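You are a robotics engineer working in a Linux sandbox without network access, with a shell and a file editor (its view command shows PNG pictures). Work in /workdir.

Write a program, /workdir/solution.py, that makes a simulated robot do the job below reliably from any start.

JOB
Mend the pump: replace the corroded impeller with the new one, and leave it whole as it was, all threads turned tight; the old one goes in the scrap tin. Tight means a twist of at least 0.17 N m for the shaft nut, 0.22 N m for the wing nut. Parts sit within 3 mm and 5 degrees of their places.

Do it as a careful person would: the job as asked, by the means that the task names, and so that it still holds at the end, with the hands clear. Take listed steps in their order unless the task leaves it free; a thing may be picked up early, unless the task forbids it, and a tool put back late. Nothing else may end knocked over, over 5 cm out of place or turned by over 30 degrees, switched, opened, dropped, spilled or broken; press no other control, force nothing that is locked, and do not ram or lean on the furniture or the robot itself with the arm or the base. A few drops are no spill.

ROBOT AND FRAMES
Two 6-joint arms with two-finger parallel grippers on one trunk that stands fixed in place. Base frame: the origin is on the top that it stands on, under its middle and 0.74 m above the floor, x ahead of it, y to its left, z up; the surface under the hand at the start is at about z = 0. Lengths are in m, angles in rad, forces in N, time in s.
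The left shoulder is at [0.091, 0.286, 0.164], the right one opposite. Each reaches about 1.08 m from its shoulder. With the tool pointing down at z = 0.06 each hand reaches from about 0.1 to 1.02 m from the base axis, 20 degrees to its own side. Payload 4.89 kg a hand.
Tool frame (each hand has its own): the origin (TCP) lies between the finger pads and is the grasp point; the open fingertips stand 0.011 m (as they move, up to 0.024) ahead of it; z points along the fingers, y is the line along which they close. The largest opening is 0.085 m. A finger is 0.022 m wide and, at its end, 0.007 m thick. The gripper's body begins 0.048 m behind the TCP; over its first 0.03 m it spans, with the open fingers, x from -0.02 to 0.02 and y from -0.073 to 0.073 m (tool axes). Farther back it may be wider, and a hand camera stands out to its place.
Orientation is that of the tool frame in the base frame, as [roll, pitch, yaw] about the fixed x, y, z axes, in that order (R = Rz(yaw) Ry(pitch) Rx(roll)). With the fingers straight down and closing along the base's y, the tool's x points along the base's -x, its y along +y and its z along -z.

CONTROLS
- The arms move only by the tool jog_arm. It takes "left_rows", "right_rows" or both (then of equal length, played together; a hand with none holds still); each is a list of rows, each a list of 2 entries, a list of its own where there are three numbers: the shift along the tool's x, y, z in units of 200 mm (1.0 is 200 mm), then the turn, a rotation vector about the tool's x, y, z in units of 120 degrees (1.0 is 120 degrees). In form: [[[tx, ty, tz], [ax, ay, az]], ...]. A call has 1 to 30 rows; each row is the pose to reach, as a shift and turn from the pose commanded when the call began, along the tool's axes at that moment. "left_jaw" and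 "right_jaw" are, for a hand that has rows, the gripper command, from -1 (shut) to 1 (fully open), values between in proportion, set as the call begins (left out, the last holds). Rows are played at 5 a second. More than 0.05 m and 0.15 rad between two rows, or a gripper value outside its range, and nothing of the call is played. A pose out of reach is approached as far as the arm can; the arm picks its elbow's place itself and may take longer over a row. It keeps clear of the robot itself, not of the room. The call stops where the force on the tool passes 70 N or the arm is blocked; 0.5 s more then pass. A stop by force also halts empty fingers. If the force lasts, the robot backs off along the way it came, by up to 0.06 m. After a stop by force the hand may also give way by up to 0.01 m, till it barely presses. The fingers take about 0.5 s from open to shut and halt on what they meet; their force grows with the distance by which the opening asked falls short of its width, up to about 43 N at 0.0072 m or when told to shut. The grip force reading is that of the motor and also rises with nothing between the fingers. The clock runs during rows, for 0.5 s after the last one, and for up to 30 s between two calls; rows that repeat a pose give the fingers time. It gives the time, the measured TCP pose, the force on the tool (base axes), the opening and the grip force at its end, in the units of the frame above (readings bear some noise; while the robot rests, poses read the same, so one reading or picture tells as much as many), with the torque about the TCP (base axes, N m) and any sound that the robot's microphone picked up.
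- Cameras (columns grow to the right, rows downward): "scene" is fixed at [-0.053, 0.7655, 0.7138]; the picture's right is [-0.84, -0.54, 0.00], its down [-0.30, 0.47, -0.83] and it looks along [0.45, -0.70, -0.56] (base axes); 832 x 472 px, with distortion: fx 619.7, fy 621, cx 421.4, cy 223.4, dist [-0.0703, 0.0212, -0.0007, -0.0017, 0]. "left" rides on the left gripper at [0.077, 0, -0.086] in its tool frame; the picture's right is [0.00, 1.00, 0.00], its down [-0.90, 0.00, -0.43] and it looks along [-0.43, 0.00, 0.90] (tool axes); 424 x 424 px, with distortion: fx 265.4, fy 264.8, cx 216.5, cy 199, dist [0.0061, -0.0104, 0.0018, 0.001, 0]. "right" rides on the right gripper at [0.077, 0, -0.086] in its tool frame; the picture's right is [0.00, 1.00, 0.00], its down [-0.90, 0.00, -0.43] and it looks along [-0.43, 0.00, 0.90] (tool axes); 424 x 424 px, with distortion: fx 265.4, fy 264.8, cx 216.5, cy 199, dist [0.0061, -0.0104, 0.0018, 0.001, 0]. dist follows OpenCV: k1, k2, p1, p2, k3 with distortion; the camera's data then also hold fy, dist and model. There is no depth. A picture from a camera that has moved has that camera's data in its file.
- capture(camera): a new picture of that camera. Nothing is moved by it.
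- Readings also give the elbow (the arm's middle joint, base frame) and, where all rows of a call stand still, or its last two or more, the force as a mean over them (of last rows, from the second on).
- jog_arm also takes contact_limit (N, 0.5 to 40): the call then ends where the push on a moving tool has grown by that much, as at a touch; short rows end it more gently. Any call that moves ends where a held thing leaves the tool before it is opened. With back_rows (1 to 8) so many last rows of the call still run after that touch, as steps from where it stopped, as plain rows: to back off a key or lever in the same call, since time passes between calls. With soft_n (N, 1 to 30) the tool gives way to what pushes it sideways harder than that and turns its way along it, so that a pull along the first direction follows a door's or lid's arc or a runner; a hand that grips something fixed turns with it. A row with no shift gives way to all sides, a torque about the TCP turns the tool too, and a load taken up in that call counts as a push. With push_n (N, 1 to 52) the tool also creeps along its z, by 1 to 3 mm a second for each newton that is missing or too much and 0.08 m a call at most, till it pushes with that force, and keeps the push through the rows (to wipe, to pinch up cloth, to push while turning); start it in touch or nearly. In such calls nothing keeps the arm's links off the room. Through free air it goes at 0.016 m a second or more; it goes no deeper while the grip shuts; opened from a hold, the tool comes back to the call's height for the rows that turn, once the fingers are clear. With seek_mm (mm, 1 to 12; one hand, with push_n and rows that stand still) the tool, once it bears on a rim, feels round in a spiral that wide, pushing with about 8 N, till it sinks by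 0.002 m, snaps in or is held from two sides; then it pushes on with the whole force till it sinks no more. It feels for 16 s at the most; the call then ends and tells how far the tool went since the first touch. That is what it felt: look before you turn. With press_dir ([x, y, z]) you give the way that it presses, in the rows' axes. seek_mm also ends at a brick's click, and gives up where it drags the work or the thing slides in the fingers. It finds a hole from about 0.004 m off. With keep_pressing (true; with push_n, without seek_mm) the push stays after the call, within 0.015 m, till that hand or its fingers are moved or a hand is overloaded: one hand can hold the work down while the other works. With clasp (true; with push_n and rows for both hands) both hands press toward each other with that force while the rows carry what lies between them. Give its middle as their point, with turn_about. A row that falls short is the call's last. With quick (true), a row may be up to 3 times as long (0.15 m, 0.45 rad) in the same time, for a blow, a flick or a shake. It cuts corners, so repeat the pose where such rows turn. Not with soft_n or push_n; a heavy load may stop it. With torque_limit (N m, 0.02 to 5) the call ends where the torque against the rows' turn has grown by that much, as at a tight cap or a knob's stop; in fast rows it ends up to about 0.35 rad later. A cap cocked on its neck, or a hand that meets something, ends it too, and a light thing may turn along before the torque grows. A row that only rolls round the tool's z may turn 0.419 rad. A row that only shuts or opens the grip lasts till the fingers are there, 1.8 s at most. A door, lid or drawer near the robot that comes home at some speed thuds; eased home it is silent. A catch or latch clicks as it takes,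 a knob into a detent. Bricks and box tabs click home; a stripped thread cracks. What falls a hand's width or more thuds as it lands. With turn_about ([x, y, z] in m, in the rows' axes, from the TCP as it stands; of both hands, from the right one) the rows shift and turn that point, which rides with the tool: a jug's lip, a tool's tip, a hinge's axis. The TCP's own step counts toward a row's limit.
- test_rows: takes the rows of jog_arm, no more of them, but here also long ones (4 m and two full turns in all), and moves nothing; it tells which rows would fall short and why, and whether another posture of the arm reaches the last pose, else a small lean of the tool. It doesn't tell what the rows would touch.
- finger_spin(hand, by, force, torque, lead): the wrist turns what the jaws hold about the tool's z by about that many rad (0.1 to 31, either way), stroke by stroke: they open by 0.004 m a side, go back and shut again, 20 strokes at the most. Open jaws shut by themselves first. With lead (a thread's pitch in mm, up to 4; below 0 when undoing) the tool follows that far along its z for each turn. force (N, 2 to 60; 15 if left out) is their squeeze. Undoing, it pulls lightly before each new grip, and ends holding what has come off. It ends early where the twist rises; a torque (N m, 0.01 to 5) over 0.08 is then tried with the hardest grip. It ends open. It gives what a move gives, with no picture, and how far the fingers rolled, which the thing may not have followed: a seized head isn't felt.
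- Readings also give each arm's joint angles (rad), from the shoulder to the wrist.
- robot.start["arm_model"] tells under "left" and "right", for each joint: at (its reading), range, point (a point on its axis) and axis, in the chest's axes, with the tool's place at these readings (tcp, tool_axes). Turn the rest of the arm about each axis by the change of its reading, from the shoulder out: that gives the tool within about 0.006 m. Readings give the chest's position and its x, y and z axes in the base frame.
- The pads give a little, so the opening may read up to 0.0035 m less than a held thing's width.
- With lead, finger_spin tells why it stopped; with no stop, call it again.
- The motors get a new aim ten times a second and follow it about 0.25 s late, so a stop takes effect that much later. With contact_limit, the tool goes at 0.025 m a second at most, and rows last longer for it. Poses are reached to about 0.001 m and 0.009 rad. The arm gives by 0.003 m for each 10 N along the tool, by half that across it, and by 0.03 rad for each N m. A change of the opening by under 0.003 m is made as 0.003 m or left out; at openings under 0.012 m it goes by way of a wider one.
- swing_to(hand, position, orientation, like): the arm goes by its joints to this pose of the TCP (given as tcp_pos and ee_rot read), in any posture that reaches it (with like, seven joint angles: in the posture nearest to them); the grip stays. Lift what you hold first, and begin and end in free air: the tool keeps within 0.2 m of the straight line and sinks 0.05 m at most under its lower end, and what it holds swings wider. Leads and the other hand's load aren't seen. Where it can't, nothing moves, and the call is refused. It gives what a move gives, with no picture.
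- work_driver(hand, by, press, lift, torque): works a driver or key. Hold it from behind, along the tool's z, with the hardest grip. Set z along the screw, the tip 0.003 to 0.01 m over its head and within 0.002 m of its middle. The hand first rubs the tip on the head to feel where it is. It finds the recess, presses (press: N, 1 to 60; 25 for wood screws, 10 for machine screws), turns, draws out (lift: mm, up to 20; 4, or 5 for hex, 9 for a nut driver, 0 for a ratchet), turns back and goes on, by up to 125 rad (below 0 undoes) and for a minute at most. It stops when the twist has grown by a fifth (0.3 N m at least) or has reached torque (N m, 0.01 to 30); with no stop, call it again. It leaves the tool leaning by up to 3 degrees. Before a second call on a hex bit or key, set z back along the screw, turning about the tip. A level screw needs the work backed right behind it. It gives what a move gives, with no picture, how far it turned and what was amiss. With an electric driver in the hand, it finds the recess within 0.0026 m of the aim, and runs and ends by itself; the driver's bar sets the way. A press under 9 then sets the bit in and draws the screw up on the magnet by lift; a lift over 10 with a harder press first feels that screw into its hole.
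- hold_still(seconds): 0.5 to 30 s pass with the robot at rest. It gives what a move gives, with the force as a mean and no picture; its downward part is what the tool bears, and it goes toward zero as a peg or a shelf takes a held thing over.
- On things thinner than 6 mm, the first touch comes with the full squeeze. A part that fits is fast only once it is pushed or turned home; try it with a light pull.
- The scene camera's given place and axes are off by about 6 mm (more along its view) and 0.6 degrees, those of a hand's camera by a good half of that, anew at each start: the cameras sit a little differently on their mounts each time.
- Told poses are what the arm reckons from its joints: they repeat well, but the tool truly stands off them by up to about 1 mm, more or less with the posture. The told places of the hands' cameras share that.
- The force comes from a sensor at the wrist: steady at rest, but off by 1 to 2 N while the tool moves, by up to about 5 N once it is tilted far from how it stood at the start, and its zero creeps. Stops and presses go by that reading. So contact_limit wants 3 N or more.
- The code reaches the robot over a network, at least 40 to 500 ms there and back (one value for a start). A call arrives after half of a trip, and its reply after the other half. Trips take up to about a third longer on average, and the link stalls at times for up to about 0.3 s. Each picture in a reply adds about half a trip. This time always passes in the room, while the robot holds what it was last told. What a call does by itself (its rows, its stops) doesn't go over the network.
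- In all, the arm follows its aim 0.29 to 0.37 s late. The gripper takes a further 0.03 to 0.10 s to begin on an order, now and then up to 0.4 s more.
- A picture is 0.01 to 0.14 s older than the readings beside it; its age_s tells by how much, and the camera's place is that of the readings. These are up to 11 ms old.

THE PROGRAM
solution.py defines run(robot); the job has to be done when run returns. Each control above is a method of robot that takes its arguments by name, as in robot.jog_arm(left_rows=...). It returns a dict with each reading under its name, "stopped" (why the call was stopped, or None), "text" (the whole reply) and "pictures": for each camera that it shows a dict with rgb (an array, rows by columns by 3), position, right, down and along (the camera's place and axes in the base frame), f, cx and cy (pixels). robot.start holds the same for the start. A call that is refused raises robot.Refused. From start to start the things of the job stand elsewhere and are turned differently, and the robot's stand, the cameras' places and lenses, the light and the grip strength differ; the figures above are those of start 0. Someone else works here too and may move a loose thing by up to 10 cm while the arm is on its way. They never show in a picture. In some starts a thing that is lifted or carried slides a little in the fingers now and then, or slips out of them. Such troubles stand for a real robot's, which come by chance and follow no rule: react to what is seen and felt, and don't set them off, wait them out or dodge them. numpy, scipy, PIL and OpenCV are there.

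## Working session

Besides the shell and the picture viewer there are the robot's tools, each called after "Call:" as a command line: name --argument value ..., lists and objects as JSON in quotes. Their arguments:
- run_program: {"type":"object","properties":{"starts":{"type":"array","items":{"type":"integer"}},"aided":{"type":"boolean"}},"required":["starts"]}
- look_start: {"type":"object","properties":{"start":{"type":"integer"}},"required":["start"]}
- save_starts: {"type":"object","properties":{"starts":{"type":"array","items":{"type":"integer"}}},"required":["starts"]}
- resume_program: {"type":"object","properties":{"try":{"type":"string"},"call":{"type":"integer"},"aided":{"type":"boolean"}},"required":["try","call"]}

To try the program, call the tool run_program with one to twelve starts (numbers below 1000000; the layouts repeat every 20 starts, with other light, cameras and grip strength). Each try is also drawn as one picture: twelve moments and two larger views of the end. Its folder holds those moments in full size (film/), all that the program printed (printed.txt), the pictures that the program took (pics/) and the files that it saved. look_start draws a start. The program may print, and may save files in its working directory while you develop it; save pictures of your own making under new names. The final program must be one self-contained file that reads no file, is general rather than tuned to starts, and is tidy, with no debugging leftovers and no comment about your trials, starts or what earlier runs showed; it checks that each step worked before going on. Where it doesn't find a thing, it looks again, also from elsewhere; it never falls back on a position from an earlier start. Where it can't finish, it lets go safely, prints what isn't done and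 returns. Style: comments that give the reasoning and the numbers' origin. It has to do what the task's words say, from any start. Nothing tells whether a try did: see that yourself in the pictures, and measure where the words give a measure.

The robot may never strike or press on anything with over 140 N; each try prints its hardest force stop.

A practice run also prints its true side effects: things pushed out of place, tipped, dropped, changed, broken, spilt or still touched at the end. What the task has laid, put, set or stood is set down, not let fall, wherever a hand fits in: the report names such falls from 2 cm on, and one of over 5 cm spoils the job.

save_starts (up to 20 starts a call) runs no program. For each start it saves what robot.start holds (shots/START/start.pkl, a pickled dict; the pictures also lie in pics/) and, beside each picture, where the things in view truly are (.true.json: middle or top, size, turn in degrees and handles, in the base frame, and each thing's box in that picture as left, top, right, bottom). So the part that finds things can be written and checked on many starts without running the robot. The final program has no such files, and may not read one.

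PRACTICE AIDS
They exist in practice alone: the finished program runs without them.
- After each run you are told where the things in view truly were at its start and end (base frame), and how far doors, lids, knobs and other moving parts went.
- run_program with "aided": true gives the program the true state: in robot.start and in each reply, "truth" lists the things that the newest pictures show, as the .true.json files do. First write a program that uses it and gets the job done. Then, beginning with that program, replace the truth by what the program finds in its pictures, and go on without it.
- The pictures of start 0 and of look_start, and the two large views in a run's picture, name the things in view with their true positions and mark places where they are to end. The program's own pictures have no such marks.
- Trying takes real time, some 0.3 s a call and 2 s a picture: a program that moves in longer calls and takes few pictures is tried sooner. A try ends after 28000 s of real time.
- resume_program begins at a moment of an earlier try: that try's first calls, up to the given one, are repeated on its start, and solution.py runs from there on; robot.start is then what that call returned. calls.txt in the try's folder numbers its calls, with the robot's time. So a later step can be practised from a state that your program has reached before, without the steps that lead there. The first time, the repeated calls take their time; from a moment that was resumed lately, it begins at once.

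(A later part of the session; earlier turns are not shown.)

```bash
cd /workdir; sed -n 1,330p src/f_job.py
```

```text
# --------------------------------------------------------------------------------------- job

# Camera stations (x, y, yaw) that show the bench in reach from several sides, high over it all.
SURVEY = [(0.38, 0.12, 0.0), (0.38, 0.12, PI / 2), (0.36, -0.2, PI / 2), (0.36, -0.2, 0.0),
          (0.38, 0.0, -PI / 2), (0.36, -0.15, -PI), (0.22, 0.08, -PI), (0.22, 0.08, -PI / 2),
          (0.22, 0.08, PI / 2)]
SURVEY_HEIGHT = 0.46
SURVEY_MIDDLE, SURVEY_HALF = np.array([0.3, 0.1, 0.0]), 0.5

# The hand as upright cylinders (x, y, z of the foot in the tool frame, radius): linkage, knuckles,
# body and camera.
HAND = [(0, 0.04, -0.02, 0.022), (0, -0.04, -0.02, 0.022), (0, 0.05, -0.048, 0.025),
        (0, -0.05, -0.048, 0.025), (0, 0, -0.048, 0.042), (0.077, 0, -0.06, 0.035)]
# The wrist's distance from the arm's base. Any nearer, the arm can't fold down to the bench.
REACH = (0.26, 0.82)
EASY_REACH = (0.29, 0.72)  # leaves some to spare, and lets the hand rise to the survey's height
ROLL = 2.95        # the wrist rolls 3.05 either way
LEANS = (0.0, 0.2, -0.2, 0.4, -0.4, 0.6, -0.6)
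LEAN_LIMITS = (-0.9, 0.6)  # any further, and the wrist or the camera meets the bench
HOVER = 0.05       # over the grip: the part shows between the fingers, which clear all parts
SEEN = 0.35        # the agreement from which a thing counts as seen,
STILL_THERE = 0.2  # and that which will do just where it is expected
PULL = 0.003       # aiming this much too high pulls on a nut with up to 10 N
TRIES = 10

# Tries to get a part over its studs or shaft, which leave it about 1 mm of play:
# (mm along the tool's x, mm along its y, turns in units of the part's own play).
NUDGES = [(0, 0, 0), (0.9, 0, 0), (-0.9, 0, 0), (0, 0, 1), (0, 0, -1), (0, 0.8, 0), (0, -0.8, 0),
          (0, 0, 2), (0, 0, -2), (1.2, 1, 0), (-1.2, -1, 0), (1.2, -1, 0), (-1.2, 1, 0),
          (2, 0, 0), (-2, 0, 0), (0, 0, 3), (0, 0, -3)]


class Job:
    def __init__(self, robot):
        self.robot, self.arm = robot, Arm(robot, "left")
        self.mount = np.zeros(7)
        self.pump = self.pump_yaw = self.tin = self.bench = self.swing = None
        self.things = []
        self.fixtures = []  # posts (x, y, top, radius) that the map of the bench lacks
        self.blocked = []   # poses in which the hand failed to take a thing
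        self.held = self.hold = None  # the thing in the fingers, and its pose in the tool frame
        self.to_do = ["finding the things"]

    # ---- looking

    def look(self):
        return View(self.robot.capture(camera="left")["pictures"]["left"], self.arm, self.mount)

    def look_from(self, place, yaw):
        self.arm.glide(place, yaw, 0.0, step=0.07, turn=0.3, quick=True,
                       opening=None if self.held else FULLY_OPEN)
        return self.look()

    def survey(self, turn=0.0):
        self.arm.glide(at_height(self.arm.aim, SURVEY_HEIGHT))
        return [self.look_from(np.array([x, y, SURVEY_HEIGHT]), yaw + turn) for x, y, yaw in SURVEY]

    def measure_pump(self, survey):
        """Finds the pump, and learns from it how the camera sits on the hand: an error of the
        mount shifts the pump to opposite sides in pictures from opposite yaws."""
        rough, _ = search(survey, COVER.outline, SURVEY_MIDDLE + COVER.seat * UP, SURVEY_HALF,
                          coarse=2.5)
        if agreement(survey, COVER.outline, np.eye(3), rough) < 0.05:
            raise Setback("the pump is nowhere to be seen")
        self.arm.glide(at_height(rough, SURVEY_HEIGHT), step=0.07, quick=True)
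        close = [self.look_from(at_height(rough, 0.25), self.arm.plane(rough) + turn)
                 for turn in (2.35, 0.8, -0.8, -2.35)]
        apparent = [search([view], COVER.outline, rough, 0.02)[0][:2] for view in close]
        system = np.vstack([np.c_[np.eye(2), -view.tool[:2, :2]] for view in close])
        start = np.linalg.lstsq(system, np.concatenate(apparent), rcond=None)[0]
        shift = close[0].told_axes.T @ close[0].tool[:, :2] @ start[2:]

        def pose(x, view):
            view.correct(x[3:])
            return rot_z(x[2]), at_height(x, COVER.seat)

        views = survey + close
        spread = [0.002, 0.002, 0.05] + [0.003] * 3 + [0.006] * 3 + [0.004]
        x = fit(views, COVER.outline, pose, [*start[:2], 0, *shift, 0, 0, 0, 0], spread,
                (5, 4, 3, 2))
        for view in views:
            pose(x, view)
        x[2] = max(np.arange(-PI / 3, PI / 3, 0.015),
                   key=lambda yaw: agreement(close, STUDS, rot_z(yaw), at_height(x, COVER.seat)))
        edges = np.vstack([COVER.outline, STUDS])
        x = fit(views, edges, pose, x, spread)
        for view in views:
            axes, place = pose(x, view)
        if agreement(close, edges, axes, place) < SEEN:
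            raise Setback("the pump is not where it seemed to be")
        self.pump, self.pump_yaw, self.mount = at_height(place, 0.0), x[2], x[3:]
        return close

    def look_round(self, place):
        """Pictures of a place from three sides, taken from the nearest spot in reach where the
        hand is clear of the wall and of all else that is tall."""
        spots = self.bench.spots
        gap = self.bench.clearance(spots + 0.3 * UP, self.fixtures)
        spots = spots[self.in_reach(spots) & (gap > 0.11)]
        over = spots[apart(spots, place).argmin()]
        yaws = self.arm.plane(over) + np.linspace(1.6, -1.6, 17)
        z = self.clear_height([(over, yaw, 0.0) for yaw in yaws], FULLY_OPEN,
                              0.3 if apart(place, self.pump) < 0.12 else 0.2)
        self.travel(at_height(over, z), yaws[0])
        return [self.look_from(at_height(over, z), yaw) for yaw in yaws[::8]]

    def others(self, thing):
        """The posts of the other parts, whose hubs and rims can look just like this thing's."""
        return [post for other in self.things if other not in (thing, self.held, self.tin)
                for post in other.posts]

    def guess(self, thing, views, centre, half):
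        """Where within half of centre the thing's outline shows best."""
        yaws = np.arange(0, TIN.period, 0.06) if thing.kind is TIN else (thing.yaw,)
        return search(views, thing.kind.outline, centre, half, yaws,
                      taken=lambda places: half > 0.02 and inside(places, self.others(thing)))

    def see(self, thing, views, half=0.012, least=STILL_THERE):
        """Looks for the thing at its height, within half of where it was, and notes where it is.
        That place is tried too, since the outline alone may take a foot's rim for a top's."""
        guesses = (self.guess(thing, views, thing.place, half), (thing.place, thing.yaw))
        found = best(match(views, thing.kind, *guess, thing.tilt) for guess in guesses)
        moved = apart(found.place, thing.place) > 0.004
        if found.score < (min(SEEN, thing.kind.telling) if moved else least):
            return False
        thing.place, thing.yaw = at_height(found.place, thing.place[2]), found.yaw
        return True

    def match_standing(self, thing, views, centre, half):
        """The best match for a thing that may have come to rest on the bench, on another thing, on
        the pump or back on its seat. The levels tried are as far apart as a match can bridge."""
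        kind = thing.kind
        guesses = [self.guess(thing, views, at_height(centre, z), half)
                   for z in np.arange(0.0, 0.001 if kind is TIN else 0.035, 0.008)]
        if kind is not TIN and apart(centre, self.pump) < half + 0.09:
            guesses += [self.guess(thing, views, at_height(self.pump, z), 0.09)
                        for z in np.arange(IMPELLER.seat, 0.2, 0.007)]
            guesses += [self.guess(thing, views, thing.seat + lift * UP, 0.004)
                        for lift in np.arange(0.0, kind.entry, 0.005)]
        slants = (0.0,) if kind in (TIN, *THREADS) else (0.0, 0.2)  # a nut is too small to tell
        matches = [match(views, kind, *guess, rise=0.004, slant=slant)
                   for guess in guesses for slant in slants]
        # A match may creep onto another part. Only on its own seat does a part enclose others.
        return best(found if thing.over_seat(found.place)
                    or not inside(found.place, self.others(thing)) else found._replace(score=0.0)
                    for found in matches)

    def match_fallen(self, nut, kind, views, centre, half):
        """The best match for a nut that lies on bare bench. Of two directions that look alike, the
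        one nearer to the last known is taken."""
        yaws = nut.yaw + np.arange(-kind.period / 2, kind.period / 2 + 0.1, 0.2)
        guess = search(views, kind.outline, at_height(centre, 0.0), half, yaws,
                       taken=lambda places: self.bench.clearance(places, self.others(nut)) < 0.005)
        return match(views, kind, *guess, rise=0.002)

    def locate(self, thing, *scene):
        """A match for each way in which the thing may lie, the likeliest first."""
        matches = [self.match_fallen(thing, kind, *scene)
                   for kind in FALLEN if kind.standing is thing.kind]
        matches.append(self.match_standing(thing, *scene))
        return sorted(matches, key=lambda found: -found.certainty)

    def leads(self, thing):
        yield from self.locate(thing, self.look_round(thing.place), thing.place, 0.16)
        yield from self.locate(thing, self.survey(), SURVEY_MIDDLE, SURVEY_HALF)

    def find(self, thing):
        """Looks for a thing that is not where it was: round that place, then all over. Each lead
        is followed up from near by, till one is certain."""
        thing.kind, thing.place = thing.kind.standing or thing.kind, at_height(thing.place, 0.0)
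        matches = []
        for lead in self.leads(thing):
            if all(apart(lead.place, found.place) > 0.01 for found in matches):
                matches.append(self.locate(thing, self.look_round(lead.place), lead.place, 0.04)[0])
                if matches[-1].certainty >= 1:
                    break
        found = best(matches)
        if found.certainty < 0.75:
            raise GiveUp(f"the {thing.name} is nowhere to be seen lying so that it can be taken")
        _, thing.kind, thing.place, thing.yaw, thing.tilt = found
        floor = thing.kind.seat if thing.fitted else 0.0
        if thing.place[2] < floor + 0.002:  # heights are seen to about a millimetre
            thing.place = at_height(thing.place, floor)

    def take_stock(self):
        """Finds the pump, the tin and the new impeller, and maps the bench."""
        survey, trouble = [], None
        for turn in (0.0, 0.3, 0.6):
            survey += self.survey(turn)
            self.things = []
            try:
                close = self.measure_pump(survey)
                for name, kind in (("scrap tin", TIN), ("new impeller", IMPELLER)):
                    thing = Thing(name, kind, SURVEY_MIDDLE)
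                    if not self.see(thing, survey, SURVEY_HALF):
                        raise Setback(f"the {name} is nowhere to be seen")
                    self.things.append(thing)
                self.bench = Bench(survey + close, self.pump, self.things)
                return self.things
            except Setback as setback:
                trouble = setback
        raise GiveUp(trouble)

    # ---- keeping clear

    def posts(self, spare=None):
        """The fixtures, the things and the places kept for them, as (x, y, top, radius)."""
        things = [thing for thing in self.things if thing not in (spare, self.held)]
        return (self.fixtures + [post for thing in things for post in thing.posts]
                + [(*thing.berth[:2], thing.kind.height, thing.kind.radius)
                   for thing in things if thing.berth is not None])

    def in_reach(self, wrists, limits=EASY_REACH):
        """Whether the arm can hold its wrist over these places."""
        reach = apart(wrists, self.arm.base)
        return (reach > limits[0]) & (reach < limits[1]) & (self.arm.plane(wrists) < self.swing)

    def room(self, poses, spare=None):
        """The gap round the hand, its load and the wrist at each (place, yaw, lean, opening)."""
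        load = [(*self.hold[1], self.held.kind.radius)] if self.held else []
        bodies = []
        for place, yaw, lean, opening in poses:
            fingers = [(x, side * (opening / 2 + 0.005), fingertip(opening), 0.008)
                       for x in (0.005, -0.005) for side in (1, -1)]
            shape, axes = np.array(HAND + fingers + load), hand_axes(yaw, lean)
            # The wrist's other joints lie 0.1 m back, square to the hand, and 0.13 m to the left.
            wrist = wrist_of(place, yaw, lean)
            left = heading(self.arm.plane(wrist) + PI / 2)
            back = 0.1 * unit(np.cross(left, axes[:, 2]))
            joints = np.array([wrist, wrist + back, wrist + back + 0.13 * left]) - 0.06 * UP
            bodies.append(np.r_[np.c_[place + shape[:, :3] @ axes.T, shape[:, 3]],
                                np.c_[joints, [0.05, 0.055, 0.06]]])
        return self.bench.gap(np.array(bodies), self.posts(spare))

    def clear_height(self, poses, opening, z):
        """The least height from z up at which all the poses have room."""
        while z < 0.39 and self.room([(at_height(place, z), yaw, lean, opening)
                                      for place, yaw, lean in poses]).min() < 0.01:
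            z += 0.02
        return z

    def travel(self, place, yaw, lean=0.0, opening=None):
        """Up, across at the lowest height that has room all the way, and down; by feel where the
        room is not sure."""
        arm, widest = self.arm, max(opening or 0, self.arm.opening)
        low = self.clear_height([(place, yaw, lean)], widest, place[2])
        z = self.clear_height(arm.path(place, yaw, lean, step=0.015), widest, max(arm.aim[2], low))
        pace = {} if self.held else {"turn": 0.3, "quick": True}
        if z > arm.aim[2] + 0.001:
            arm.glide(at_height(arm.aim, z))
        arm.glide(at_height(place, z), yaw, lean, opening=opening, **pace)
        if z > low + 0.001:
            arm.glide(at_height(place, low))
        if low > place[2] + 0.001:
            arm.glide(place, step=0.005, contact_limit=8)

    def was_blocked(self, place, yaw, lean):
        return any(apart(place, other) < 0.008 and abs(wrap(yaw - other_yaw, PI)) < 0.4
                   and apart(lean * heading(yaw), other_lean * heading(other_yaw)) < 0.15
                   for other, other_yaw, other_lean in self.blocked)

    def roomiest(self, poses, spare=None):
        """Of the poses in reach, the one with the most room; where several have room for sure,
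        one that leans, opens and turns little. Returns the pose and its room."""
        arm, reachable = self.arm, []
        for pose in poses:
            wrist = wrist_of(*pose[:3])
            if (self.in_reach(wrist, REACH) and abs(pose[1] - arm.plane(wrist)) < ROLL
                    and not self.was_blocked(*pose[:3])):
                reachable.append(pose)
        if not reachable:
            return None, -np.inf
        room = self.room(reachable, spare)
        yaws, leans, openings = np.transpose([pose[1:] for pose in reachable])
        bother = 0.3 * np.abs(leans) + 4 * openings + 0.002 * np.abs(yaws - arm.yaw)
        score = np.where(room > 0, 1 + np.minimum(room, 0.04) - bother, room - bother / 20)
        return reachable[score.argmax()], room[score.argmax()]

    def pose_to_leave(self, place, spare=None):
        """The hand's best place, yaw and lean for standing the held thing upright at this place."""
        axes, offset = self.hold
        lean, opening = -np.arcsin(axes[0, 2]), self.arm.opening + SLACK
        pose, _ = self.roomiest([(place - hand_axes(yaw, lean) @ offset, yaw, lean, opening)
                                 for yaw in self.arm.yaw + np.arange(-24, 25) * PI / 12], spare)
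        if pose is None:
            raise Setback(f"the place for the {self.held.name} is out of reach")
        return pose[:3]

    def widest_swing(self, studs):
        """How far left the arm may turn before its shoulder, a cap of 0.065 m radius that stands
        0.15 m to the right of the arm's plane, comes within 0.015 m of the pump."""
        planes = np.arange(-1.0, 0.9, 0.01)
        caps = self.arm.base + 0.15 * np.array([heading(plane - PI / 2) for plane in planes])
        gaps = [apart(caps, stud) - WING_NUT.radius for stud in studs]
        gap = np.min(gaps + [apart(caps, self.pump) - 0.062], 0) - 0.065
        return min(planes[gap < 0.015], default=planes[-1])

    def free_spot(self, thing):
        """A place for the thing on bare bench, near the pump but with room round it, where the
        upright hand can set it down and take it again. The map errs on the safe side, so on a
        crowded bench the barest margin will do."""
        arm, kind, spots = self.arm, thing.kind, self.bench.spots
        reach = apart(spots, arm.base)
        gap = self.bench.clearance(spots, self.posts(thing)) - kind.radius
        usable = self.in_reach(spots) & (spots[:, 0] > 0)
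        cramped = spots[:, 0] < arm.base[0] + 0.12  # between the arms' bases
        # Room to spare, also up to the limits of reach, lets it be taken even if someone moves it.
        # The nuts need it most: the larger parts keep the hand's room free by their own size.
        spare = np.min([gap, reach - REACH[0], (self.swing - arm.plane(spots)) * reach + 0.04], 0)
        wanted = 0.1 if kind in THREADS else 0.03
        cost = apart(spots, self.pump) - 8 * np.minimum(spare, wanted) + 0.3 * cramped
        for margin in (0.012, 0.006, 0.0):
            fitting = usable & (gap > margin + 0.003)
            for spot in spots[fitting][np.argsort(cost[fitting])]:
                poses = [(spot + kind.grip * UP, yaw, 0.0, kind.opening)
                         for yaw in np.arange(-PI, PI, PI / 6)]
                if self.roomiest(poses, thing)[1] > margin:
                    return spot
        raise GiveUp(f"there is no room for the {thing.name}")

    # ---- taking and leaving

    @staticmethod
    def grip_place(thing, yaw=0.0, lean=0.0):
        """Where the TCP grips a thing. One corner of a slanting fingertip dips, so the thing is
        taken nearer to that corner, which is kept as high as a square fingertip would be."""
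        tip, up, axes = fingertip(thing.kind.width), thing.axes[:, 2], hand_axes(yaw, lean)
        slant = -up @ axes[:, 0]
        aside = 0.01 * slant
        dip = (0.011 - abs(aside)) * abs(slant)
```

```bash
cd /workdir; sed -n 331,800p src/f_job.py
```

```text
        return thing.place + (thing.kind.grip - tip + dip) * up - axes @ [aside, 0, tip]

    def grips(self, thing):
        """The poses in which the hand can take a loose thing. The fingers close square to its
        axis and follow most of its tilt, and the wrist has the range to turn it back as it sat.
        A fallen nut is taken from the side of its top, leaning all the way if there is room."""
        kind, up = thing.kind, thing.axes[:, 2]
        step = PI if kind.tipped and kind.period else PI / 2 if kind is WING_NUT else PI / 12
        slant = max(0.62 - np.hypot(*thing.tilt), 0.2)
        poses = [(self.grip_place(thing, yaw, lean), yaw, lean, thing.width(yaw) + SLACK)
                 for yaw in thing.yaw + step * np.arange(-4 * PI // step, 4 * PI // step)
                 if abs(up @ heading(yaw + PI / 2)) < 0.1
                 and abs(self.mating_turn(thing, yaw)) < ROLL - 0.3
                 for lean in LEANS if -up @ hand_axes(yaw, lean)[:, 2] > np.cos(slant)]
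        for side in (1, -1) if kind.tipped else ():  # with the camera low, it can be turned most
            steep = [(place, yaw, lean, opening) for place, yaw, lean, opening in poses
                     if side * lean > 0.5 and side * kind.period * np.cos(yaw - thing.yaw) >= 0]
            if self.roomiest(steep, thing)[1] > 0:
                return steep
        return poses

    def grasp(self, thing, yaw, lean=0.0):
        """From over the thing, feels its way down, shuts the fingers and sees that they have it."""
        arm, place = self.arm, self.grip_place(thing, yaw, lean)
        arm.glide(at_height(place, arm.aim[2]), yaw, lean)
        arm.glide(place, step=0.005, contact_limit=6)
        arm.grip(0.0)
        if abs(arm.opening - thing.width(yaw)) > 0.004 or not self.see(thing, [self.look()], 0.005):
            raise Setback(f"the fingers did not close on the {thing.name}")

    def note_hold(self, thing):
        """The fingers centre what they hold along the line on which they close."""
        arm, self.held = self.arm, thing
        self.hold = arm.axes.T @ thing.axes, (thing.place - arm.tcp) @ arm.axes * [1, 0, 1]

    def follow_hold(self):
        """Notes where the held thing is now; it is only ever looked at or left upright."""
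        self.held.place = self.arm.tcp + self.arm.axes @ self.hold[1]
        self.held.yaw, self.held.tilt = yaw_of(self.arm.axes @ self.hold[0]), (0.0, 0.0)

    def still_held(self):
        return self.held and self.arm.opening > self.held.kind.width / 2

    def check_hold(self):
        """Measures how the thing sits in the fingers. One picture can't tell a slide along them
        from one across, so after more than a slight one the thing has to be taken anew. A wide
        part that has tilted shows it by agreeing only half as well as its usual 0.7 to 0.8."""
        thing, was = self.held, self.hold[1]
        self.follow_hold()
        seen = self.see(thing, [self.look()], 0.006, STILL_THERE if thing.kind in THREADS else 0.5)
        self.note_hold(thing)
        if not seen or np.linalg.norm(self.hold[1] - was) > 0.0015:
            raise Setback(f"the {thing.name} has slid in the fingers")

    def let_go(self):
        self.follow_hold()
        self.held = None
        self.arm.grip(self.arm.opening + SLACK)
        self.arm.rise(HOVER, step=0.015)

    def pick_up(self, thing):
        """Takes a loose thing. It is looked at last from just over it, since it may have been
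        moved while the hand was on its way. A pose that fails is not tried again."""
        for _ in range(TRIES):
            pose, _ = self.roomiest(self.grips(thing), thing)
            if pose is None:
                raise GiveUp(f"the {thing.name} is out of reach")
            place, yaw, lean, opening = pose
            was, was_yaw = thing.place, thing.yaw
            try:
                self.travel(place + HOVER * UP, yaw, lean, opening)
                if not self.see(thing, [self.look()]):
                    self.find(thing)
                elif apart(was, thing.place) < 0.004 and abs(thing.yaw - was_yaw) < 0.15:
                    self.grasp(thing, yaw + thing.yaw - was_yaw, lean)
                    self.note_hold(thing)
                    self.arm.rise(HOVER, step=0.015)
                    return
            except Setback:
                if not self.held:
                    self.blocked.append((place, yaw, lean))
                raise
        raise Setback(f"the {thing.name} does not stay in its place")

    def set_down(self, place, floor):
        """Lowers the held thing till it rests, and lets go. The last 12 mm are slow, since it may
        have slid that far down the fingers; if it has tilted in them, its rim touches sooner."""
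        arm, thing = self.arm, self.held
        if not arm.move(place + 0.012 * UP, step=0.005, contact_limit=4):
            arm.move(place - 0.008 * UP, step=0.0015, contact_limit=3)
        if not -0.006 < arm.tcp[2] - place[2] < 0.012 + 0.2 * thing.kind.radius:
            raise Setback(f"the {thing.name} found no level place to rest")
        self.let_go()
        thing.place = at_height(thing.place, floor)
        if not self.see(thing, [self.look()]):
            self.find(thing)

    def lay_down(self):
        """Sets the held thing down on the bench; a place where that fails is not tried again."""
        thing = self.held
        if thing.berth is None:
            thing.berth = self.free_spot(thing)
        try:
            place, yaw, lean = self.pose_to_leave(thing.berth)
            self.travel(place + HOVER * UP, yaw, lean)
            self.set_down(place, 0.0)
        except Setback:
            if self.still_held():
                self.fixtures.append((*thing.berth[:2], 0.0, thing.kind.radius))
                thing.berth = None
            raise
        thing.berth = None

    def stand_up(self, nut):
        """Sets a fallen nut down with the hand leaning the other way, which turns it onto its foot,
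        or from its head onto its side. The fingers' corner then dips 13 mm under their grip."""
        up = self.hold[0] @ rot([0.0, -nut.kind.tipped, 0.0]) @ UP
        lean = np.clip(np.arctan2(-up[0], -up[2]), *LEAN_LIMITS)
        axes = hand_axes(PI if lean > 0 else 0.0, lean).T
        self.hold = axes, (fingertip(nut.kind.width) - 0.004) * UP - 0.013 * axes[:, 2]
        nut.kind = nut.kind.standing
        self.lay_down()

    def scrap(self, thing):
        """Sets the held impeller down in the middle of the tin, wherever that is by now."""
        tin = self.tin
        for _ in range(TRIES):
            was = tin.place
            place, yaw, lean = self.pose_to_leave(was + TIN_FLOOR * UP, tin)
            self.travel(place + 2 * HOVER * UP, yaw, lean)
            if not self.see(tin, [self.look()], 0.13):
                self.find(tin)
            elif apart(was, tin.place) < 0.01:
                place = place + tin.place - was
                self.arm.glide(place + HOVER * UP)
                self.set_down(place, TIN_FLOOR)
                self.arm.rise(HOVER)
                if self.see(tin, [self.look()]) and apart(thing.place, tin.place) < 0.025:
                    return
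                break
        raise Setback(f"the {thing.name} does not lie in the tin")

    # ---- at the pump

    def hover_at_pump(self, thing, yaw):
        """Goes over a part on the pump, and sees how it is turned."""
        self.travel(self.grip_place(thing) + HOVER * UP, yaw, opening=thing.kind.opening)
        if not self.see(thing, [self.look()], 0.005):
            raise Setback(f"the {thing.name} is not to be seen on the pump")

    def mating_turn(self, thing, yaw):
        """For a hand that has the thing at this yaw: how far from the middle of its range the
        wrist rolls to turn the thing as it sat."""
        turn = yaw + thing.seat_yaw - thing.yaw - self.arm.plane(thing.seat)
        return wrap(turn, thing.kind.fits)

    def stroke_ends(self, nut):
        """The yaws between which a nut is turned, about the middle of the wrist's range."""
        plane, stroke = self.arm.plane(nut.seat), THREADS[nut.kind].stroke
        return plane - stroke / 2, plane + stroke / 2

    def pulled_free(self, height):
        """With the hand aiming PULL over this height: has the nut come along? Its thread, if it
        is on it, holds the hand back."""
        return self.arm.tcp[2] > height + 0.6 * PULL and self.arm.force[2] > -3

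    def unscrew(self, nut):
        """Turns a nut off its thread, and ends holding it clear of it."""
        arm, kind, thread = self.arm, nut.kind, THREADS[nut.kind]
        low, high = self.stroke_ends(nut)
        self.hover_at_pump(nut, low)
        nut.place = at_height(nut.seat, nut.place[2])
        self.grasp(nut, low + wrap(nut.yaw - low, PI) if kind.period else low)
        if nut.place[2] > kind.seat + thread.start / 2:  # fallen back on, it may jam unless lifted
            arm.move(arm.aim + PULL * UP, step=0.001)
        for _ in range(round(2 * thread.start / thread.lead)):
            risen = nut.place[2] - kind.seat + thread.pitch * (high - arm.yaw) / (2 * PI)
            nut.place, nut.yaw = nut.seat + min(risen, thread.start) * UP, high
            place, near_end = self.grip_place(nut), risen > thread.start / 2
            arm.stroke(place + near_end * PULL * UP, high, 0.0)
            if near_end and self.pulled_free(place[2]):
                self.held, self.hold = nut, (arm.axes.T @ rot_z(high), kind.grip * UP)
                if not arm.move(place + 0.012 * UP, step=0.002, contact_limit=5):
                    arm.glide(place + (HOVER - thread.start) * UP, step=0.01)
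                    return
                self.held = None
            arm.stroke(place, low, thread.opening)
            arm.settle()
        raise Setback(f"the {nut.name} does not come off")

    def lift_out(self, thing):
        """Lifts a loose part straight out of the pump. A seated impeller's square bore shows how
        the shaft stands; the shaft's end hides some of it, so the median of three looks counts."""
        yaw, seated = self.arm.plane(thing.seat), thing.place[2] < thing.kind.seat + 0.002
        self.hover_at_pump(thing, yaw)
        readings = [thing.yaw]
        self.grasp(thing, yaw)
        readings.append(thing.yaw)
        self.note_hold(thing)
        self.arm.rise(thing.kind.entry + 0.008, step=0.004, contact_limit=15)
        if thing.kind is IMPELLER and seated:
            self.follow_hold()
            self.see(thing, [self.look()], 0.005)
            thing.seat_yaw = np.median([*readings, thing.yaw])

    def insert(self, thing):
        """Lowers the held part over its studs or shaft, turned as it was, till it is on its seat;
        a nut, till it has taken its thread."""
        arm, kind, thread = self.arm, thing.kind, THREADS.get(thing.kind)
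        rest = thread.start if thread else 0.0

        def pose(along, across, turns):
            self.follow_hold()
            mating = arm.plane(thing.seat) + self.mating_turn(thing, yaw_of(arm.axes))
            yaw = self.stroke_ends(thing)[1] if thread else mating + turns * kind.play
            offset = np.array([along, across, 0]) / 1000 - self.hold[1]
            return thing.seat + hand_axes(yaw) @ offset, yaw

        place, yaw = pose(0, 0, 0)
        self.travel(place + (kind.entry + 0.025) * UP, yaw)
        self.check_hold()
        for nudge in NUDGES:
            if nudge[2] and not kind.play:
                continue
            place, yaw = pose(*nudge)
            over = place + (kind.entry + 0.004) * UP
            arm.glide(over, yaw, step=0.01)
            arm.move(place + (rest - 0.005) * UP, step=0.0015, contact_limit=4)
            if arm.tcp[2] < place[2] + rest + 0.002 and (not thread or self.takes_thread(thing)):
                return
            arm.glide(over, step=0.005)
        raise Setback(f"the {thing.name} does not go in")

    def takes_thread(self, nut):
        """Turns a nut that rests on its thread by one stroke under a light push. If a pull shows
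        that the thread has taken it, lets go."""
        arm, thread = self.arm, THREADS[nut.kind]
        low, _ = self.stroke_ends(nut)
        rest = arm.tcp
        arm.move(rest - (thread.lead + 0.0012) * UP, low, turn=0.2, quick=True)
        height = arm.tcp[2]
        arm.move(at_height(rest, height + PULL + 0.001), step=0.001)
        if self.pulled_free(height + 0.001):
            return False
        nut.place, nut.yaw, self.held = nut.seat + (thread.start - thread.lead) * UP, low, None
        arm.move(at_height(rest, height), wait=1, opening=thread.opening)
        return True

    def run_down(self, nut):
        """Turns a started nut till it meets its seat. A fast stroke would stop too late there."""
        arm, kind, thread = self.arm, nut.kind, THREADS[nut.kind]
        low, high = self.stroke_ends(nut)
        for _ in range(round(1.5 * thread.start / thread.lead)):
            arm.stroke(nut.place + thread.grip * UP, high, thread.opening)
            arm.settle()
            nut.place = nut.seat + max(nut.place[2] - kind.seat - thread.lead, 0.0) * UP
            near_seat = nut.place[2] - kind.seat < 0.0006
            met = arm.stroke(nut.place + thread.grip * UP, low, 0.0, 0.14 if near_seat else 0.43,
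                             torque_limit=0.15 if near_seat else 0.25)
            nut.yaw = arm.yaw
            if near_seat and (met or arm.twist > 0.15):
                nut.place = nut.seat
                arm.grip(thread.opening)
                arm.glide(self.grip_place(nut) + HOVER * UP, step=0.015)
                return
        raise Setback(f"the {nut.name} does not reach its seat")

    def tighten(self, nut):
        """Turns a seated nut on in small steps, feeling the twist at rest. Fingers that slip round
        a wing nut's hub come up against its wings; the round shaft nut slips for good, and then
        has all that the grip can give."""
        arm, kind, thread = self.arm, nut.kind, THREADS[nut.kind]
        first = arm.plane(nut.seat) + ROLL - 0.2
        self.hover_at_pump(nut, first - (first - nut.yaw) % PI)
        nut.place = nut.seat
        self.grasp(nut, first - (first - nut.yaw) % PI if kind.period else arm.yaw)
        twists = [0.0, 0.0]
        while arm.yaw > first - 2 * ROLL + 0.3 and np.mean(twists[-2:]) < thread.aim:
            if not kind.period and max(twists[:-14] + [0.0]) > thread.tight:
                break  # a further radian would have brought the twist to its aim
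            arm.move(yaw=arm.yaw - 0.07)
            twists.append(arm.twist)
        nut.yaw = arm.yaw
        arm.grip(thread.opening)
        arm.glide(nut.seat + (kind.grip + HOVER) * UP, step=0.015)
        if np.mean(sorted(twists)[-2:]) < thread.enough:
            raise Setback(f"the {nut.name} does not get tight")
        self.confirm(nut)

    def confirm(self, thing):
        """Checks that a part that was let go sits where it belongs, within the job's 3 mm."""
        thing.place = thing.seat
        if not self.see(thing, [self.look()], 0.005) or apart(thing.place, thing.seat) > 0.003:
            raise Setback(f"the {thing.name} does not sit right")

    # ---- the steps; each can begin from wherever a setback has left its thing

    def take(self, thing):
        if not thing.fitted:
            self.pick_up(thing)
            if thing.kind.tipped:
                self.stand_up(thing)
                raise Setback(f"the {thing.name} has fallen over")  # so it is looked at anew
        elif thing.kind in THREADS:
            self.unscrew(thing)
        else:
            self.lift_out(thing)

    def take_off(self, thing):
        if thing.berth is not None or thing.fitted:
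            self.take(thing)
            self.lay_down()

    def throw_out(self, thing):
        self.take(thing)
        self.scrap(thing)

    def put_on(self, thing):
        self.take(thing)
        if abs(self.hold[0][0, 2]) > 0.03 or self.arm.opening > thing.kind.width + 0.004:
            raise Setback(f"the {thing.name} is not held square")  # so it is stood in the open
        self.insert(thing)
        if thing.kind in THREADS:
            self.run_down(thing)
        else:
            self.let_go()
        self.confirm(thing)

    def recover(self, thing):
        """Gets the hand empty and clear after a setback, and sees where the thing is. One that
        can't be lifted is caught on the pump, which holds it when the fingers open."""
        arm = self.arm
        if self.still_held() and not arm.move(arm.aim + HOVER * UP, step=0.005, contact_limit=15):
            self.lay_down()
            return
        if self.held:
            self.follow_hold()
            self.held = None
        arm.grip(max(arm.opening, thing.kind.width) + SLACK)
        if arm.aim[2] < 0.3:
            arm.rise(HOVER, step=0.015)
        self.find(thing)

    def persist(self, step, thing):
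        trouble = None
        for _ in range(TRIES):
            try:
                if trouble:
                    self.recover(thing)
                return step(thing)
            except Setback as setback:
                trouble = setback
        raise GiveUp(trouble)

    def prepare(self):
        """Moves the right arm out of the way, finds the things and keeps places on the bench for
        the parts, the largest first. Returns the parts in the order in which they come off, the
        corroded impeller and the new one."""
        other = Arm(self.robot, "right")
        other.glide(at_height(other.aim, 0.5))
        aside = other.base + 0.42 * heading(-2.18) + 0.5 * UP
        other.glide(aside, other.plane(aside), step=0.09, turn=0.3, quick=True)
        self.tin, new = self.take_stock()

        def seated(name, kind, place):
            seat = at_height(place, kind.seat)
            return Thing(name, kind, seat, self.pump_yaw, seat, self.pump_yaw)

        studs = [self.pump + STUD_CIRCLE * heading(self.pump_yaw + third) for third in THIRDS]
        parts = [seated(f"wing nut {k + 1}", WING_NUT, stud) for k, stud in enumerate(studs)]
        parts += [seated(name, kind, self.pump) for name, kind in
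                  (("cover", COVER), ("diffuser plate", DIFFUSER), ("shaft nut", SHAFT_NUT))]
        old = seated("corroded impeller", IMPELLER, self.pump)
        self.things = parts + [old, new, self.tin]
        # The studs, the shaft in its housing, and the right arm with the berth that it is given.
        self.fixtures = [(*stud[:2], 0.175, 0.012) for stud in studs]
        self.fixtures += [(*self.pump[:2], 0.175, 0.06), (*other.base[:2], 1.0, 0.15)]
        self.swing = self.widest_swing(studs)
        for part in sorted(parts, key=lambda part: -part.kind.radius):
            part.berth = self.free_spot(part)
        return parts, old, new

    def mend(self):
        parts, old, new = self.prepare()
        *wing_nuts, cover, diffuser, shaft_nut = parts
        # All three wing nuts are run down before any is tightened, so that the cover stays level.
        steps = ([(self.take_off, part) for part in parts]
                 + [(self.throw_out, old), (self.put_on, new), (self.put_on, shaft_nut),
                    (self.tighten, shaft_nut), (self.put_on, diffuser), (self.put_on, cover)]
                 + [(step, nut) for step in (self.put_on, self.tighten) for nut in wing_nuts])
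        self.to_do = [f"{step.__name__.replace('_', ' ')} the {part.name}" for step, part in steps]
        for step, thing in steps:
            new.seat, new.seat_yaw = old.seat, old.seat_yaw
            self.persist(step, thing)
            self.to_do.pop(0)

    def stand_back(self):
        """Leaves the hand empty and well over the pump. A thing for which no place is found is
        at last lowered onto whatever is under it."""
        arm = self.arm
        for tries in range(TRIES):
            try:
                if self.held and tries < TRIES / 2:
                    self.recover(self.held)
                elif self.held:
                    arm.move(at_height(arm.aim, 0.0), step=0.005, contact_limit=4)
                    self.let_go()
                arm.grip(arm.opening + SLACK)
                arm.glide(at_height(arm.aim, max(arm.aim[2], 0.36)))
                return
            except (GiveUp, Setback, self.robot.Refused) as trouble:
                print("While standing back:", trouble)


def run(robot):
    job = Job(robot)
    try:
        job.mend()
        print("The pump is mended.")
    except (GiveUp, Setback, robot.Refused) as trouble:
        print(f"Stopped: {trouble}. Not done: {'; '.join(job.to_do)}.")
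    job.stand_back()
```

```bash
cd /workdir; cat src/z_debug.py; cat dev/x_tip.py; cat dev/x_drop.py; cat dev/prep.py; cat dev/show.py; ls runs | tail -30
```

```text
# ======================================================================= development logging
import pickle, os, traceback, sys
_log = open('log.txt', 'w'); _S = {'n': 0, 'truth': {}, 'all': [], 'depth': 0, 't': 0, 'job': None, 'pic': None}
np.set_printoptions(precision=4, suppress=True, linewidth=250)
def _p(*a): print(' '.join(str(x) for x in a), file=_log, flush=True)
def _fmt(a):
    if isinstance(a, Thing): return '<%s %s %.3f>' % (a.name, np.round(a.place, 4), a.yaw)
    if isinstance(a, (float, np.floating)): return '%.4f' % a
    if isinstance(a, np.ndarray): return str(np.round(a, 4))
    if isinstance(a, (list, tuple)): return '[%d]' % len(a) if len(a) > 4 or (a and isinstance(a[0], View)) else '(' + ', '.join(map(_fmt, a)) + ')'
    return str(a)[:60]
def _true(thing, near):
    names = {'cover': 'pump cover'}; nm = names.get(thing.name, 'wing nut' if thing.name.startswith('wing') else thing.name)
    out = []
    for t in _S['all']:
        if t['name'] != nm: continue
        c = np.array(t.get('centre', t.get('top')), float)
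        if thing.kind is COVER: c = c - 0.014 * heading(np.radians(t['yaw'] + 90))
        c[2] = t['foot_top_z'][0] if 'foot_top_z' in t else 0
        out.append((np.linalg.norm(c - near), c, t))
    return min(out, key=lambda o: o[0])[1:] if out else (None, None)
_REPLAY = None
_tape = []; _rec = open('tape.pkl', 'wb')
def _read_tape(path):
    out = []
    with open(path, 'rb') as fh:
        while True:
            try: out.append(pickle.load(fh))
            except EOFError: return out
class _Robot:
    def __init__(s, r):
        s.r, s.start, s.Refused = r, r.start, r.Refused
        if _REPLAY:
            t = _read_tape('/workdir/runs/%s/tape.pkl' % _REPLAY[0]); s.start = t[0][1]; _tape.extend(t[1:_REPLAY[1] + 1])
        pickle.dump(('start', {**s.start, 'pictures': {c: {k: v for k, v in p.items() if k != 'rgb'} for c, p in s.start['pictures'].items()}}), _rec)
    def __getattr__(s, f):
        def call(**kw):
            if _S['n'] < len(_tape):
                g, rep = _tape[_S['n']]; rep = dict(rep)
                assert g == f, ('replay differs', _S['n'], g, f)
                if f == 'capture': rep['pictures'] = {'left': {**rep['pictures']['left'], 'rgb': cv2.imdecode(rep['pictures']['left']['rgb'], 1)}}
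            else: rep = getattr(s.r, f)(**kw)
            keep = dict(rep)
            if f == 'capture': keep['pictures'] = {'left': {**rep['pictures']['left'], 'rgb': cv2.imencode('.png', rep['pictures']['left']['rgb'])[1]}}
            pickle.dump((f, keep), _rec); _rec.flush()
            _S['n'] += 1; _S['t'] = rep.get('t', _S['t'])
            if rep.get('truth'): _S['all'] = rep['truth']
            side = 'right' if 'right_rows' in kw else 'left'
            if f == 'capture':
                job = _S['job']; pic = keep['pictures']['left']; _S['pic'] = _S['n']
                st = {k: getattr(job.arm, k) for k in ('tcp', 'axes', 'opening', 'eye', 'eye_axes')}
                pickle.dump({'pic': pic, 'truth': rep.get('truth'), 'arm': st, 'mount': job.mount, 'held': job.held and job.held.name, 'hold': job.hold, 'stack': [fr.name for fr in traceback.extract_stack()][-9:]}, open('%03d.pkl' % _S['n'], 'wb'))
                _p('#%d t=%.1f capture' % (_S['n'], _S['t']), 'm-c', np.round((job.arm.tcp - job.arm.aim) * 1000, 1))
            elif f == 'jog_arm':
                ex = [l for l in rep['text'].split('\n') if not l.startswith(('t:', 'left_', 'right_', 'chest', 'right joints', 'left joints', 'stops so', 'stopped', 'head'))]
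                job = _S['job']; tr = ''
                if job.held and side == 'left':
                    tcp = np.array(rep['left_tcp_pos']); R = Rotation.from_euler('xyz', rep['left_ee_rot']).as_matrix()
                    c, t = _true(job.held, tcp)
                    if c is not None: tr = 'TRUE-IN-HAND %s tilt %s yaw %.0f' % (np.round((c - tcp) @ R * 1000, 1), t.get('tilt'), wrap(t['yaw'] - np.degrees(yaw_of(R)), 360))
                elif _S.get('watch') and side == 'left':
                    c, t = _true(_S['watch'], _S['watch'].place)
                    if c is not None: tr = 'TRUE-NUT z %.3f yaw %.0f' % (c[2], t['yaw'])
                _p('#%d t=%.1f %s r%d' % (_S['n'], _S['t'], side[0], len(kw[side + '_rows'])), {k.replace(side + '_', ''): (round(v, 2) if isinstance(v, float) else v) for k, v in kw.items() if 'rows' not in k},
                   np.array(rep[side + '_tcp_pos']), 'y%.3f' % yaw_of(Rotation.from_euler('xyz', rep[side + '_ee_rot']).as_matrix()), 'F', np.array(rep[side + '_ft_force']), 'Tz', rep[side + '_wrist_torque'][2], 'w', rep[side + '_gripper_width'], 'g', rep[side + '_grip_force'],
                   ('STOP ' + rep['stopped'][11:70]) if rep['stopped'] else '', ('TEXT %s' % ex) if ex else '', tr)
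            else: _p('#%d %s' % (_S['n'], f), rep['text'][:200])
            return rep
        return call
_best = best
def best(m):
    r = _best(m); _S['agree'] = r.score; return r
_agree = agreement
def agreement(*a):
    r = _agree(*a)
    if sys._getframe(1).f_code.co_name == 'measure_pump': _S['agree'] = r
    return r
def _wrap(name):
    f = getattr(Job, name)
    def g(self, *a, **k):
        _S['job'] = self
        quiet = name in ('see', 'free_spot', 'pulled_free', 'travel', 'locate')
        if not quiet: _p('>', name, *map(_fmt, a))
        before = a[0].place.copy() if name == 'see' else None
        if name == 'see': _S['agree'] = 0
        _S['depth'] += 1
        if name in ('tighten', 'run_down', 'unscrew'): _S['watch'] = a[0]
        elif name in ('confirm', 'lay_down', 'pick_up'): _S['watch'] = None
        try: r = f(self, *a, **k)
        except Exception as e:
            if e is not _S.get('exc'): _p('!! %s: %s' % (type(e).__name__, e))
            _S['exc'] = e; raise
        finally: _S['depth'] -= 1
        if name == 'see':
            c, t = _true(a[0], a[0].place)
            _p('SEE', a[0].name, r, 'pic', _S['pic'], 'agree %.2f' % _S['agree'], np.round(a[0].place, 4), '%.3f' % a[0].yaw, 'moved', np.round((a[0].place - before)[:2] * 1000, 1), '' if c is None else 'err %s dyaw %.1f tilt %s' % (np.round((a[0].place - c) * 1000, 1), wrap(np.degrees(a[0].yaw) - t['yaw'], 30 if a[0].kind is COVER else 90), t.get('tilt')))
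        elif name == 'locate': _p('LOCATE', ' | '.join('%.2f t%.0f %s %.2f' % (m.score, np.degrees(m.kind.tipped), np.round(m.place, 3), m.yaw) for m in r))
        elif name == 'find':
            c, t = _true(a[0], a[0].place); _p('FOUND', _fmt(a[0]), np.round(a[0].tilt, 2), 'fitted', a[0].fitted, 'tipped %.0f' % np.degrees(a[0].kind.tipped), '' if c is None else 'err %s tilt %s' % (np.round((a[0].place - c) * 1000, 1), t.get('tilt')))
        elif name == 'measure_pump': _p('PUMP', self.pump, '%.4f' % self.pump_yaw, np.round(self.mount * 1000, 1), 'agree %.2f' % _S['agree'])
        elif name in ('free_spot', 'pulled_free'): _p('=', name, _fmt(r))
        return r
    g.__name__ = name; setattr(Job, name, g)
for _n in [n for n, v in vars(Job).items() if callable(v) and not isinstance(v, staticmethod) and n not in ('__init__', 'look', 'look_from', 'posts', 'room', 'roomiest', 'stroke_ends', 'note_hold', 'follow_hold', 'mating_turn', 'clear_height', 'pose_to_leave', 'widest_swing', 'take', 'others', 'guess', 'in_reach', 'was_blocked', 'grips', 'still_held', 'leads', 'match_fallen', 'match_standing')]: _wrap(_n)
_run = run
def run(robot):
    try: _run(_Robot(robot))
    except Exception: _p(traceback.format_exc()); print(traceback.format_exc()[-600:])
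    print('t', _S['t'], 'calls', _S['n'])

# ---- experiment: tip the nuts over; the program has to find them and stand them up
CYCLES = 5
def mend(job):
    parts, old, new = job.prepare(); arm = job.arm
    for part in parts: job.persist(job.take_off, part)
    rng = np.random.default_rng(int(job.arm.eye[0] * 1e7) + int(job.pump[0] * 1e6))
    def again(nut): job.take(nut); job.lay_down()
    def tip(nut):
        poses = [p for p in job.grips(nut) if p[2] > 0.5 and (nut.kind is SHAFT_NUT or nut.width(p[1]) > 0.03)]
        pose, room = job.roomiest(poses, nut)
        if room < 0: return
        job.travel(pose[0] + HOVER * UP, *pose[1:]); job.see(nut, [job.look()]); job.grasp(nut, *pose[1:3]); job.note_hold(nut); arm.rise(HOVER)
        spot = nut.place + np.r_[rng.uniform(-0.03, 0.03, 2), 0.035 + rng.uniform(0, 0.06)]
        pose, room = job.roomiest([(spot, yaw, -0.9, 0.06) for yaw in arm.yaw + rng.uniform(-3, 3, 6)])
        job.travel(*pose[:3]); _p('DROP', nut.name, 'from', np.round(arm.tcp, 3))
        arm.grip(0.06); job.follow_hold(); job.held = None; arm.rise(HOVER)
    for k in range(CYCLES):
        nut = parts[(5, 0, 1, 5, 2)[k]]
        try: tip(nut)
        except Setback: pass
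        job.recover(nut); job.persist(again, nut)
        _p('CYCLE done', nut.name, _true(nut, nut.place)[1])
Job.mend = mend

# ---- experiment: let parts slip at random moments of their carries; the program has to recover by itself
_D = {'left': None, 'rng': None}
P_EARLY, P_MID = 0.55, 0.25
_play = Arm.play
def play(self, poses, opening=None, **options):
    job = _S['job']
    if _D['left'] is not None and job and job.held and self.side == 'left' and opening is None and poses[-1][0][2] > self.aim[2] - 0.001 and abs(poses[-1][1] - self.yaw) + np.linalg.norm(poses[-1][0] - self.aim) > 0.01 and sys._getframe(2).f_code.co_name != 'takes_thread':
        if _D['left'] < len(poses) - 1:
            k = _D['left']; _D['left'] = None
            if k: _play(self, poses[:k], **options)
            _p('DROP', job.held.name, 'from', np.round(self.tcp, 3), 'rel', np.round(self.tcp - job.pump, 3)[:2])
            _play(self, poses[k:k + 3], min(self.opening + 0.02, 0.085))
            _play(self, [(self.aim + 0.03 * UP, self.yaw, self.lean)]); _play(self, [(self.aim, self.yaw, self.lean)] * 2, 0.0)
            self.take_measured_pose()
            return 'the held thing left the tool (staged)'
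        _D['left'] -= len(poses) - 1
    return _play(self, poses, opening, **options)
Arm.play = play
_persist = Job.persist
def persist(job, step, thing):
    if _D['rng'] is None: _D['rng'] = np.random.default_rng(int(job.arm.eye[0] * 1e7) + int(job.pump[0] * 1e6))
    rng = _D['rng']; u = rng.random()
    _D['left'] = None if step.__name__ == 'tighten' else int(rng.integers(1, 5)) if u < P_EARLY else int(rng.integers(5, 26)) if u < P_EARLY + P_MID and thing.kind is not COVER else None
    _persist(job, step, thing); _D['left'] = None
Job.persist = persist
# replays prepare() offline from a run's tape
import sys, os, pickle, glob
exec(open('/workdir/solution.py').read().split('# ======================================================================= development')[0])
np.set_printoptions(precision=3, suppress=True, linewidth=200)
class Tape:
    class Refused(Exception): pass
    def __init__(s, run):
        s.fh = open('/workdir/runs/%s/tape.pkl' % run, 'rb'); s.start = pickle.load(s.fh)[1]
    def __getattr__(s, f):
        def call(**kw):
            g, rep = pickle.load(s.fh); assert g == f
            if f == 'capture': rep['pictures']['left']['rgb'] = cv2.imdecode(rep['pictures']['left']['rgb'], 1)
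            s.truth = rep.get('truth'); return rep
        return call
def prepared(run):
    job = Job(Tape(run)); parts, old, new = job.prepare(); new.seat, new.seat_yaw = old.seat, old.seat_yaw
    return job, parts, old, new
def layouts():
    out = {}
    for d in sorted(glob.glob('/workdir/runs/01[4-8]_start*')): out.setdefault(int(d.split('start')[1]) % 20, d.split('/')[-1])
    return dict(sorted(out.items()))
if __name__ == '__main__':
    ims = []
    for k, run in layouts().items():
        job, parts, old, new = prepared(run)
        berths = [p.berth for p in parts]
        for p in parts: p.place, p.berth = p.berth, None
        old.place = at_height(job.tin.place, 0.004)
        pose, room = job.roomiest(job.grips(new), new)
        up = [g for g in job.grips(new) if g[2] == 0]
        try: spot = job.free_spot(new)
        except GiveUp: spot = None
        print(k, run, 'new', new.place[:2], 'lean %.1f room %.3f upright %.3f' % (pose[2], room, job.roomiest(up, new)[1]), 'spot', spot, 'parts', [round(job.roomiest([g for g in job.grips(p) if g[2] == 0], p)[1], 3) for p in parts], flush=True)
        top = (job.bench.free < 0).sum(-1)
        im = cv2.applyColorMap((top * 17).astype(np.uint8), cv2.COLORMAP_JET); im[top == 0] = 255
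        ok = job.in_reach(job.bench.spots).reshape(105, 130); im[(top == 0) & ~ok] = 200; im[(top == 0) & ok & (job.bench.clearance(job.bench.spots + 0.3 * UP, job.fixtures).reshape(105, 130) <= 0.11)] = (200, 255, 255)
        im = np.ascontiguousarray(cv2.resize(im[::-1, ::-1], None, fx=2.5, fy=2.5, interpolation=cv2.INTER_NEAREST))
        px = lambda p: (int((129.5 - (p[1] + 0.55) / 0.01) * 2.5), int((104.5 - (p[0] + 0.2) / 0.01) * 2.5))
        for t in job.things: cv2.circle(im, px(t.place), int(t.kind.radius * 250), (0, 120, 0) if t in parts else (0, 0, 0), 1)
        cv2.putText(im, str(k), (5, 20), 0, 0.7, (255, 255, 255), 2); ims.append(im)
    ims += [ims[0] * 0] * (-len(ims) % 5)
    cv2.imwrite('/workdir/tmp/m1.png', np.vstack([np.hstack(ims[k:k + 5]) for k in range(0, len(ims), 5)]))
import sys, re
# show.py RUN_DIR PATTERN before after [nth]
L = open('/workdir/runs/%s/log.txt' % sys.argv[1]).read().split('\n')
idx = [i for i, l in enumerate(L) if re.search(sys.argv[2], l)]
i = idx[int(sys.argv[5]) if len(sys.argv) > 5 else 0]
for l in L[max(i - int(sys.argv[3]), 0):i + int(sys.argv[4])]:
    if l.startswith('> persist'): continue
    l = re.sub(r'\s+', ' ', l).replace("'", '').replace('contact_limit', 'cl').replace('quick: True', 'q').replace('TRUE-', '')
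    l = re.sub(r'STOP [^:]*: ', 'STOP ', l)
    print(l[:200])
018_start91
018_start92
018_start93
019_start91
020_start100
020_start101
020_start102
020_start103
020_start104
020_start105
020_start106
020_start107
020_start108
020_start109
020_start110
020_start111
021_start13
021_start6
022_start1
022_start11
022_start12
022_start13
022_start15
022_start17
022_start19
022_start2
022_start4
022_start6
022_start7
022_start9
```

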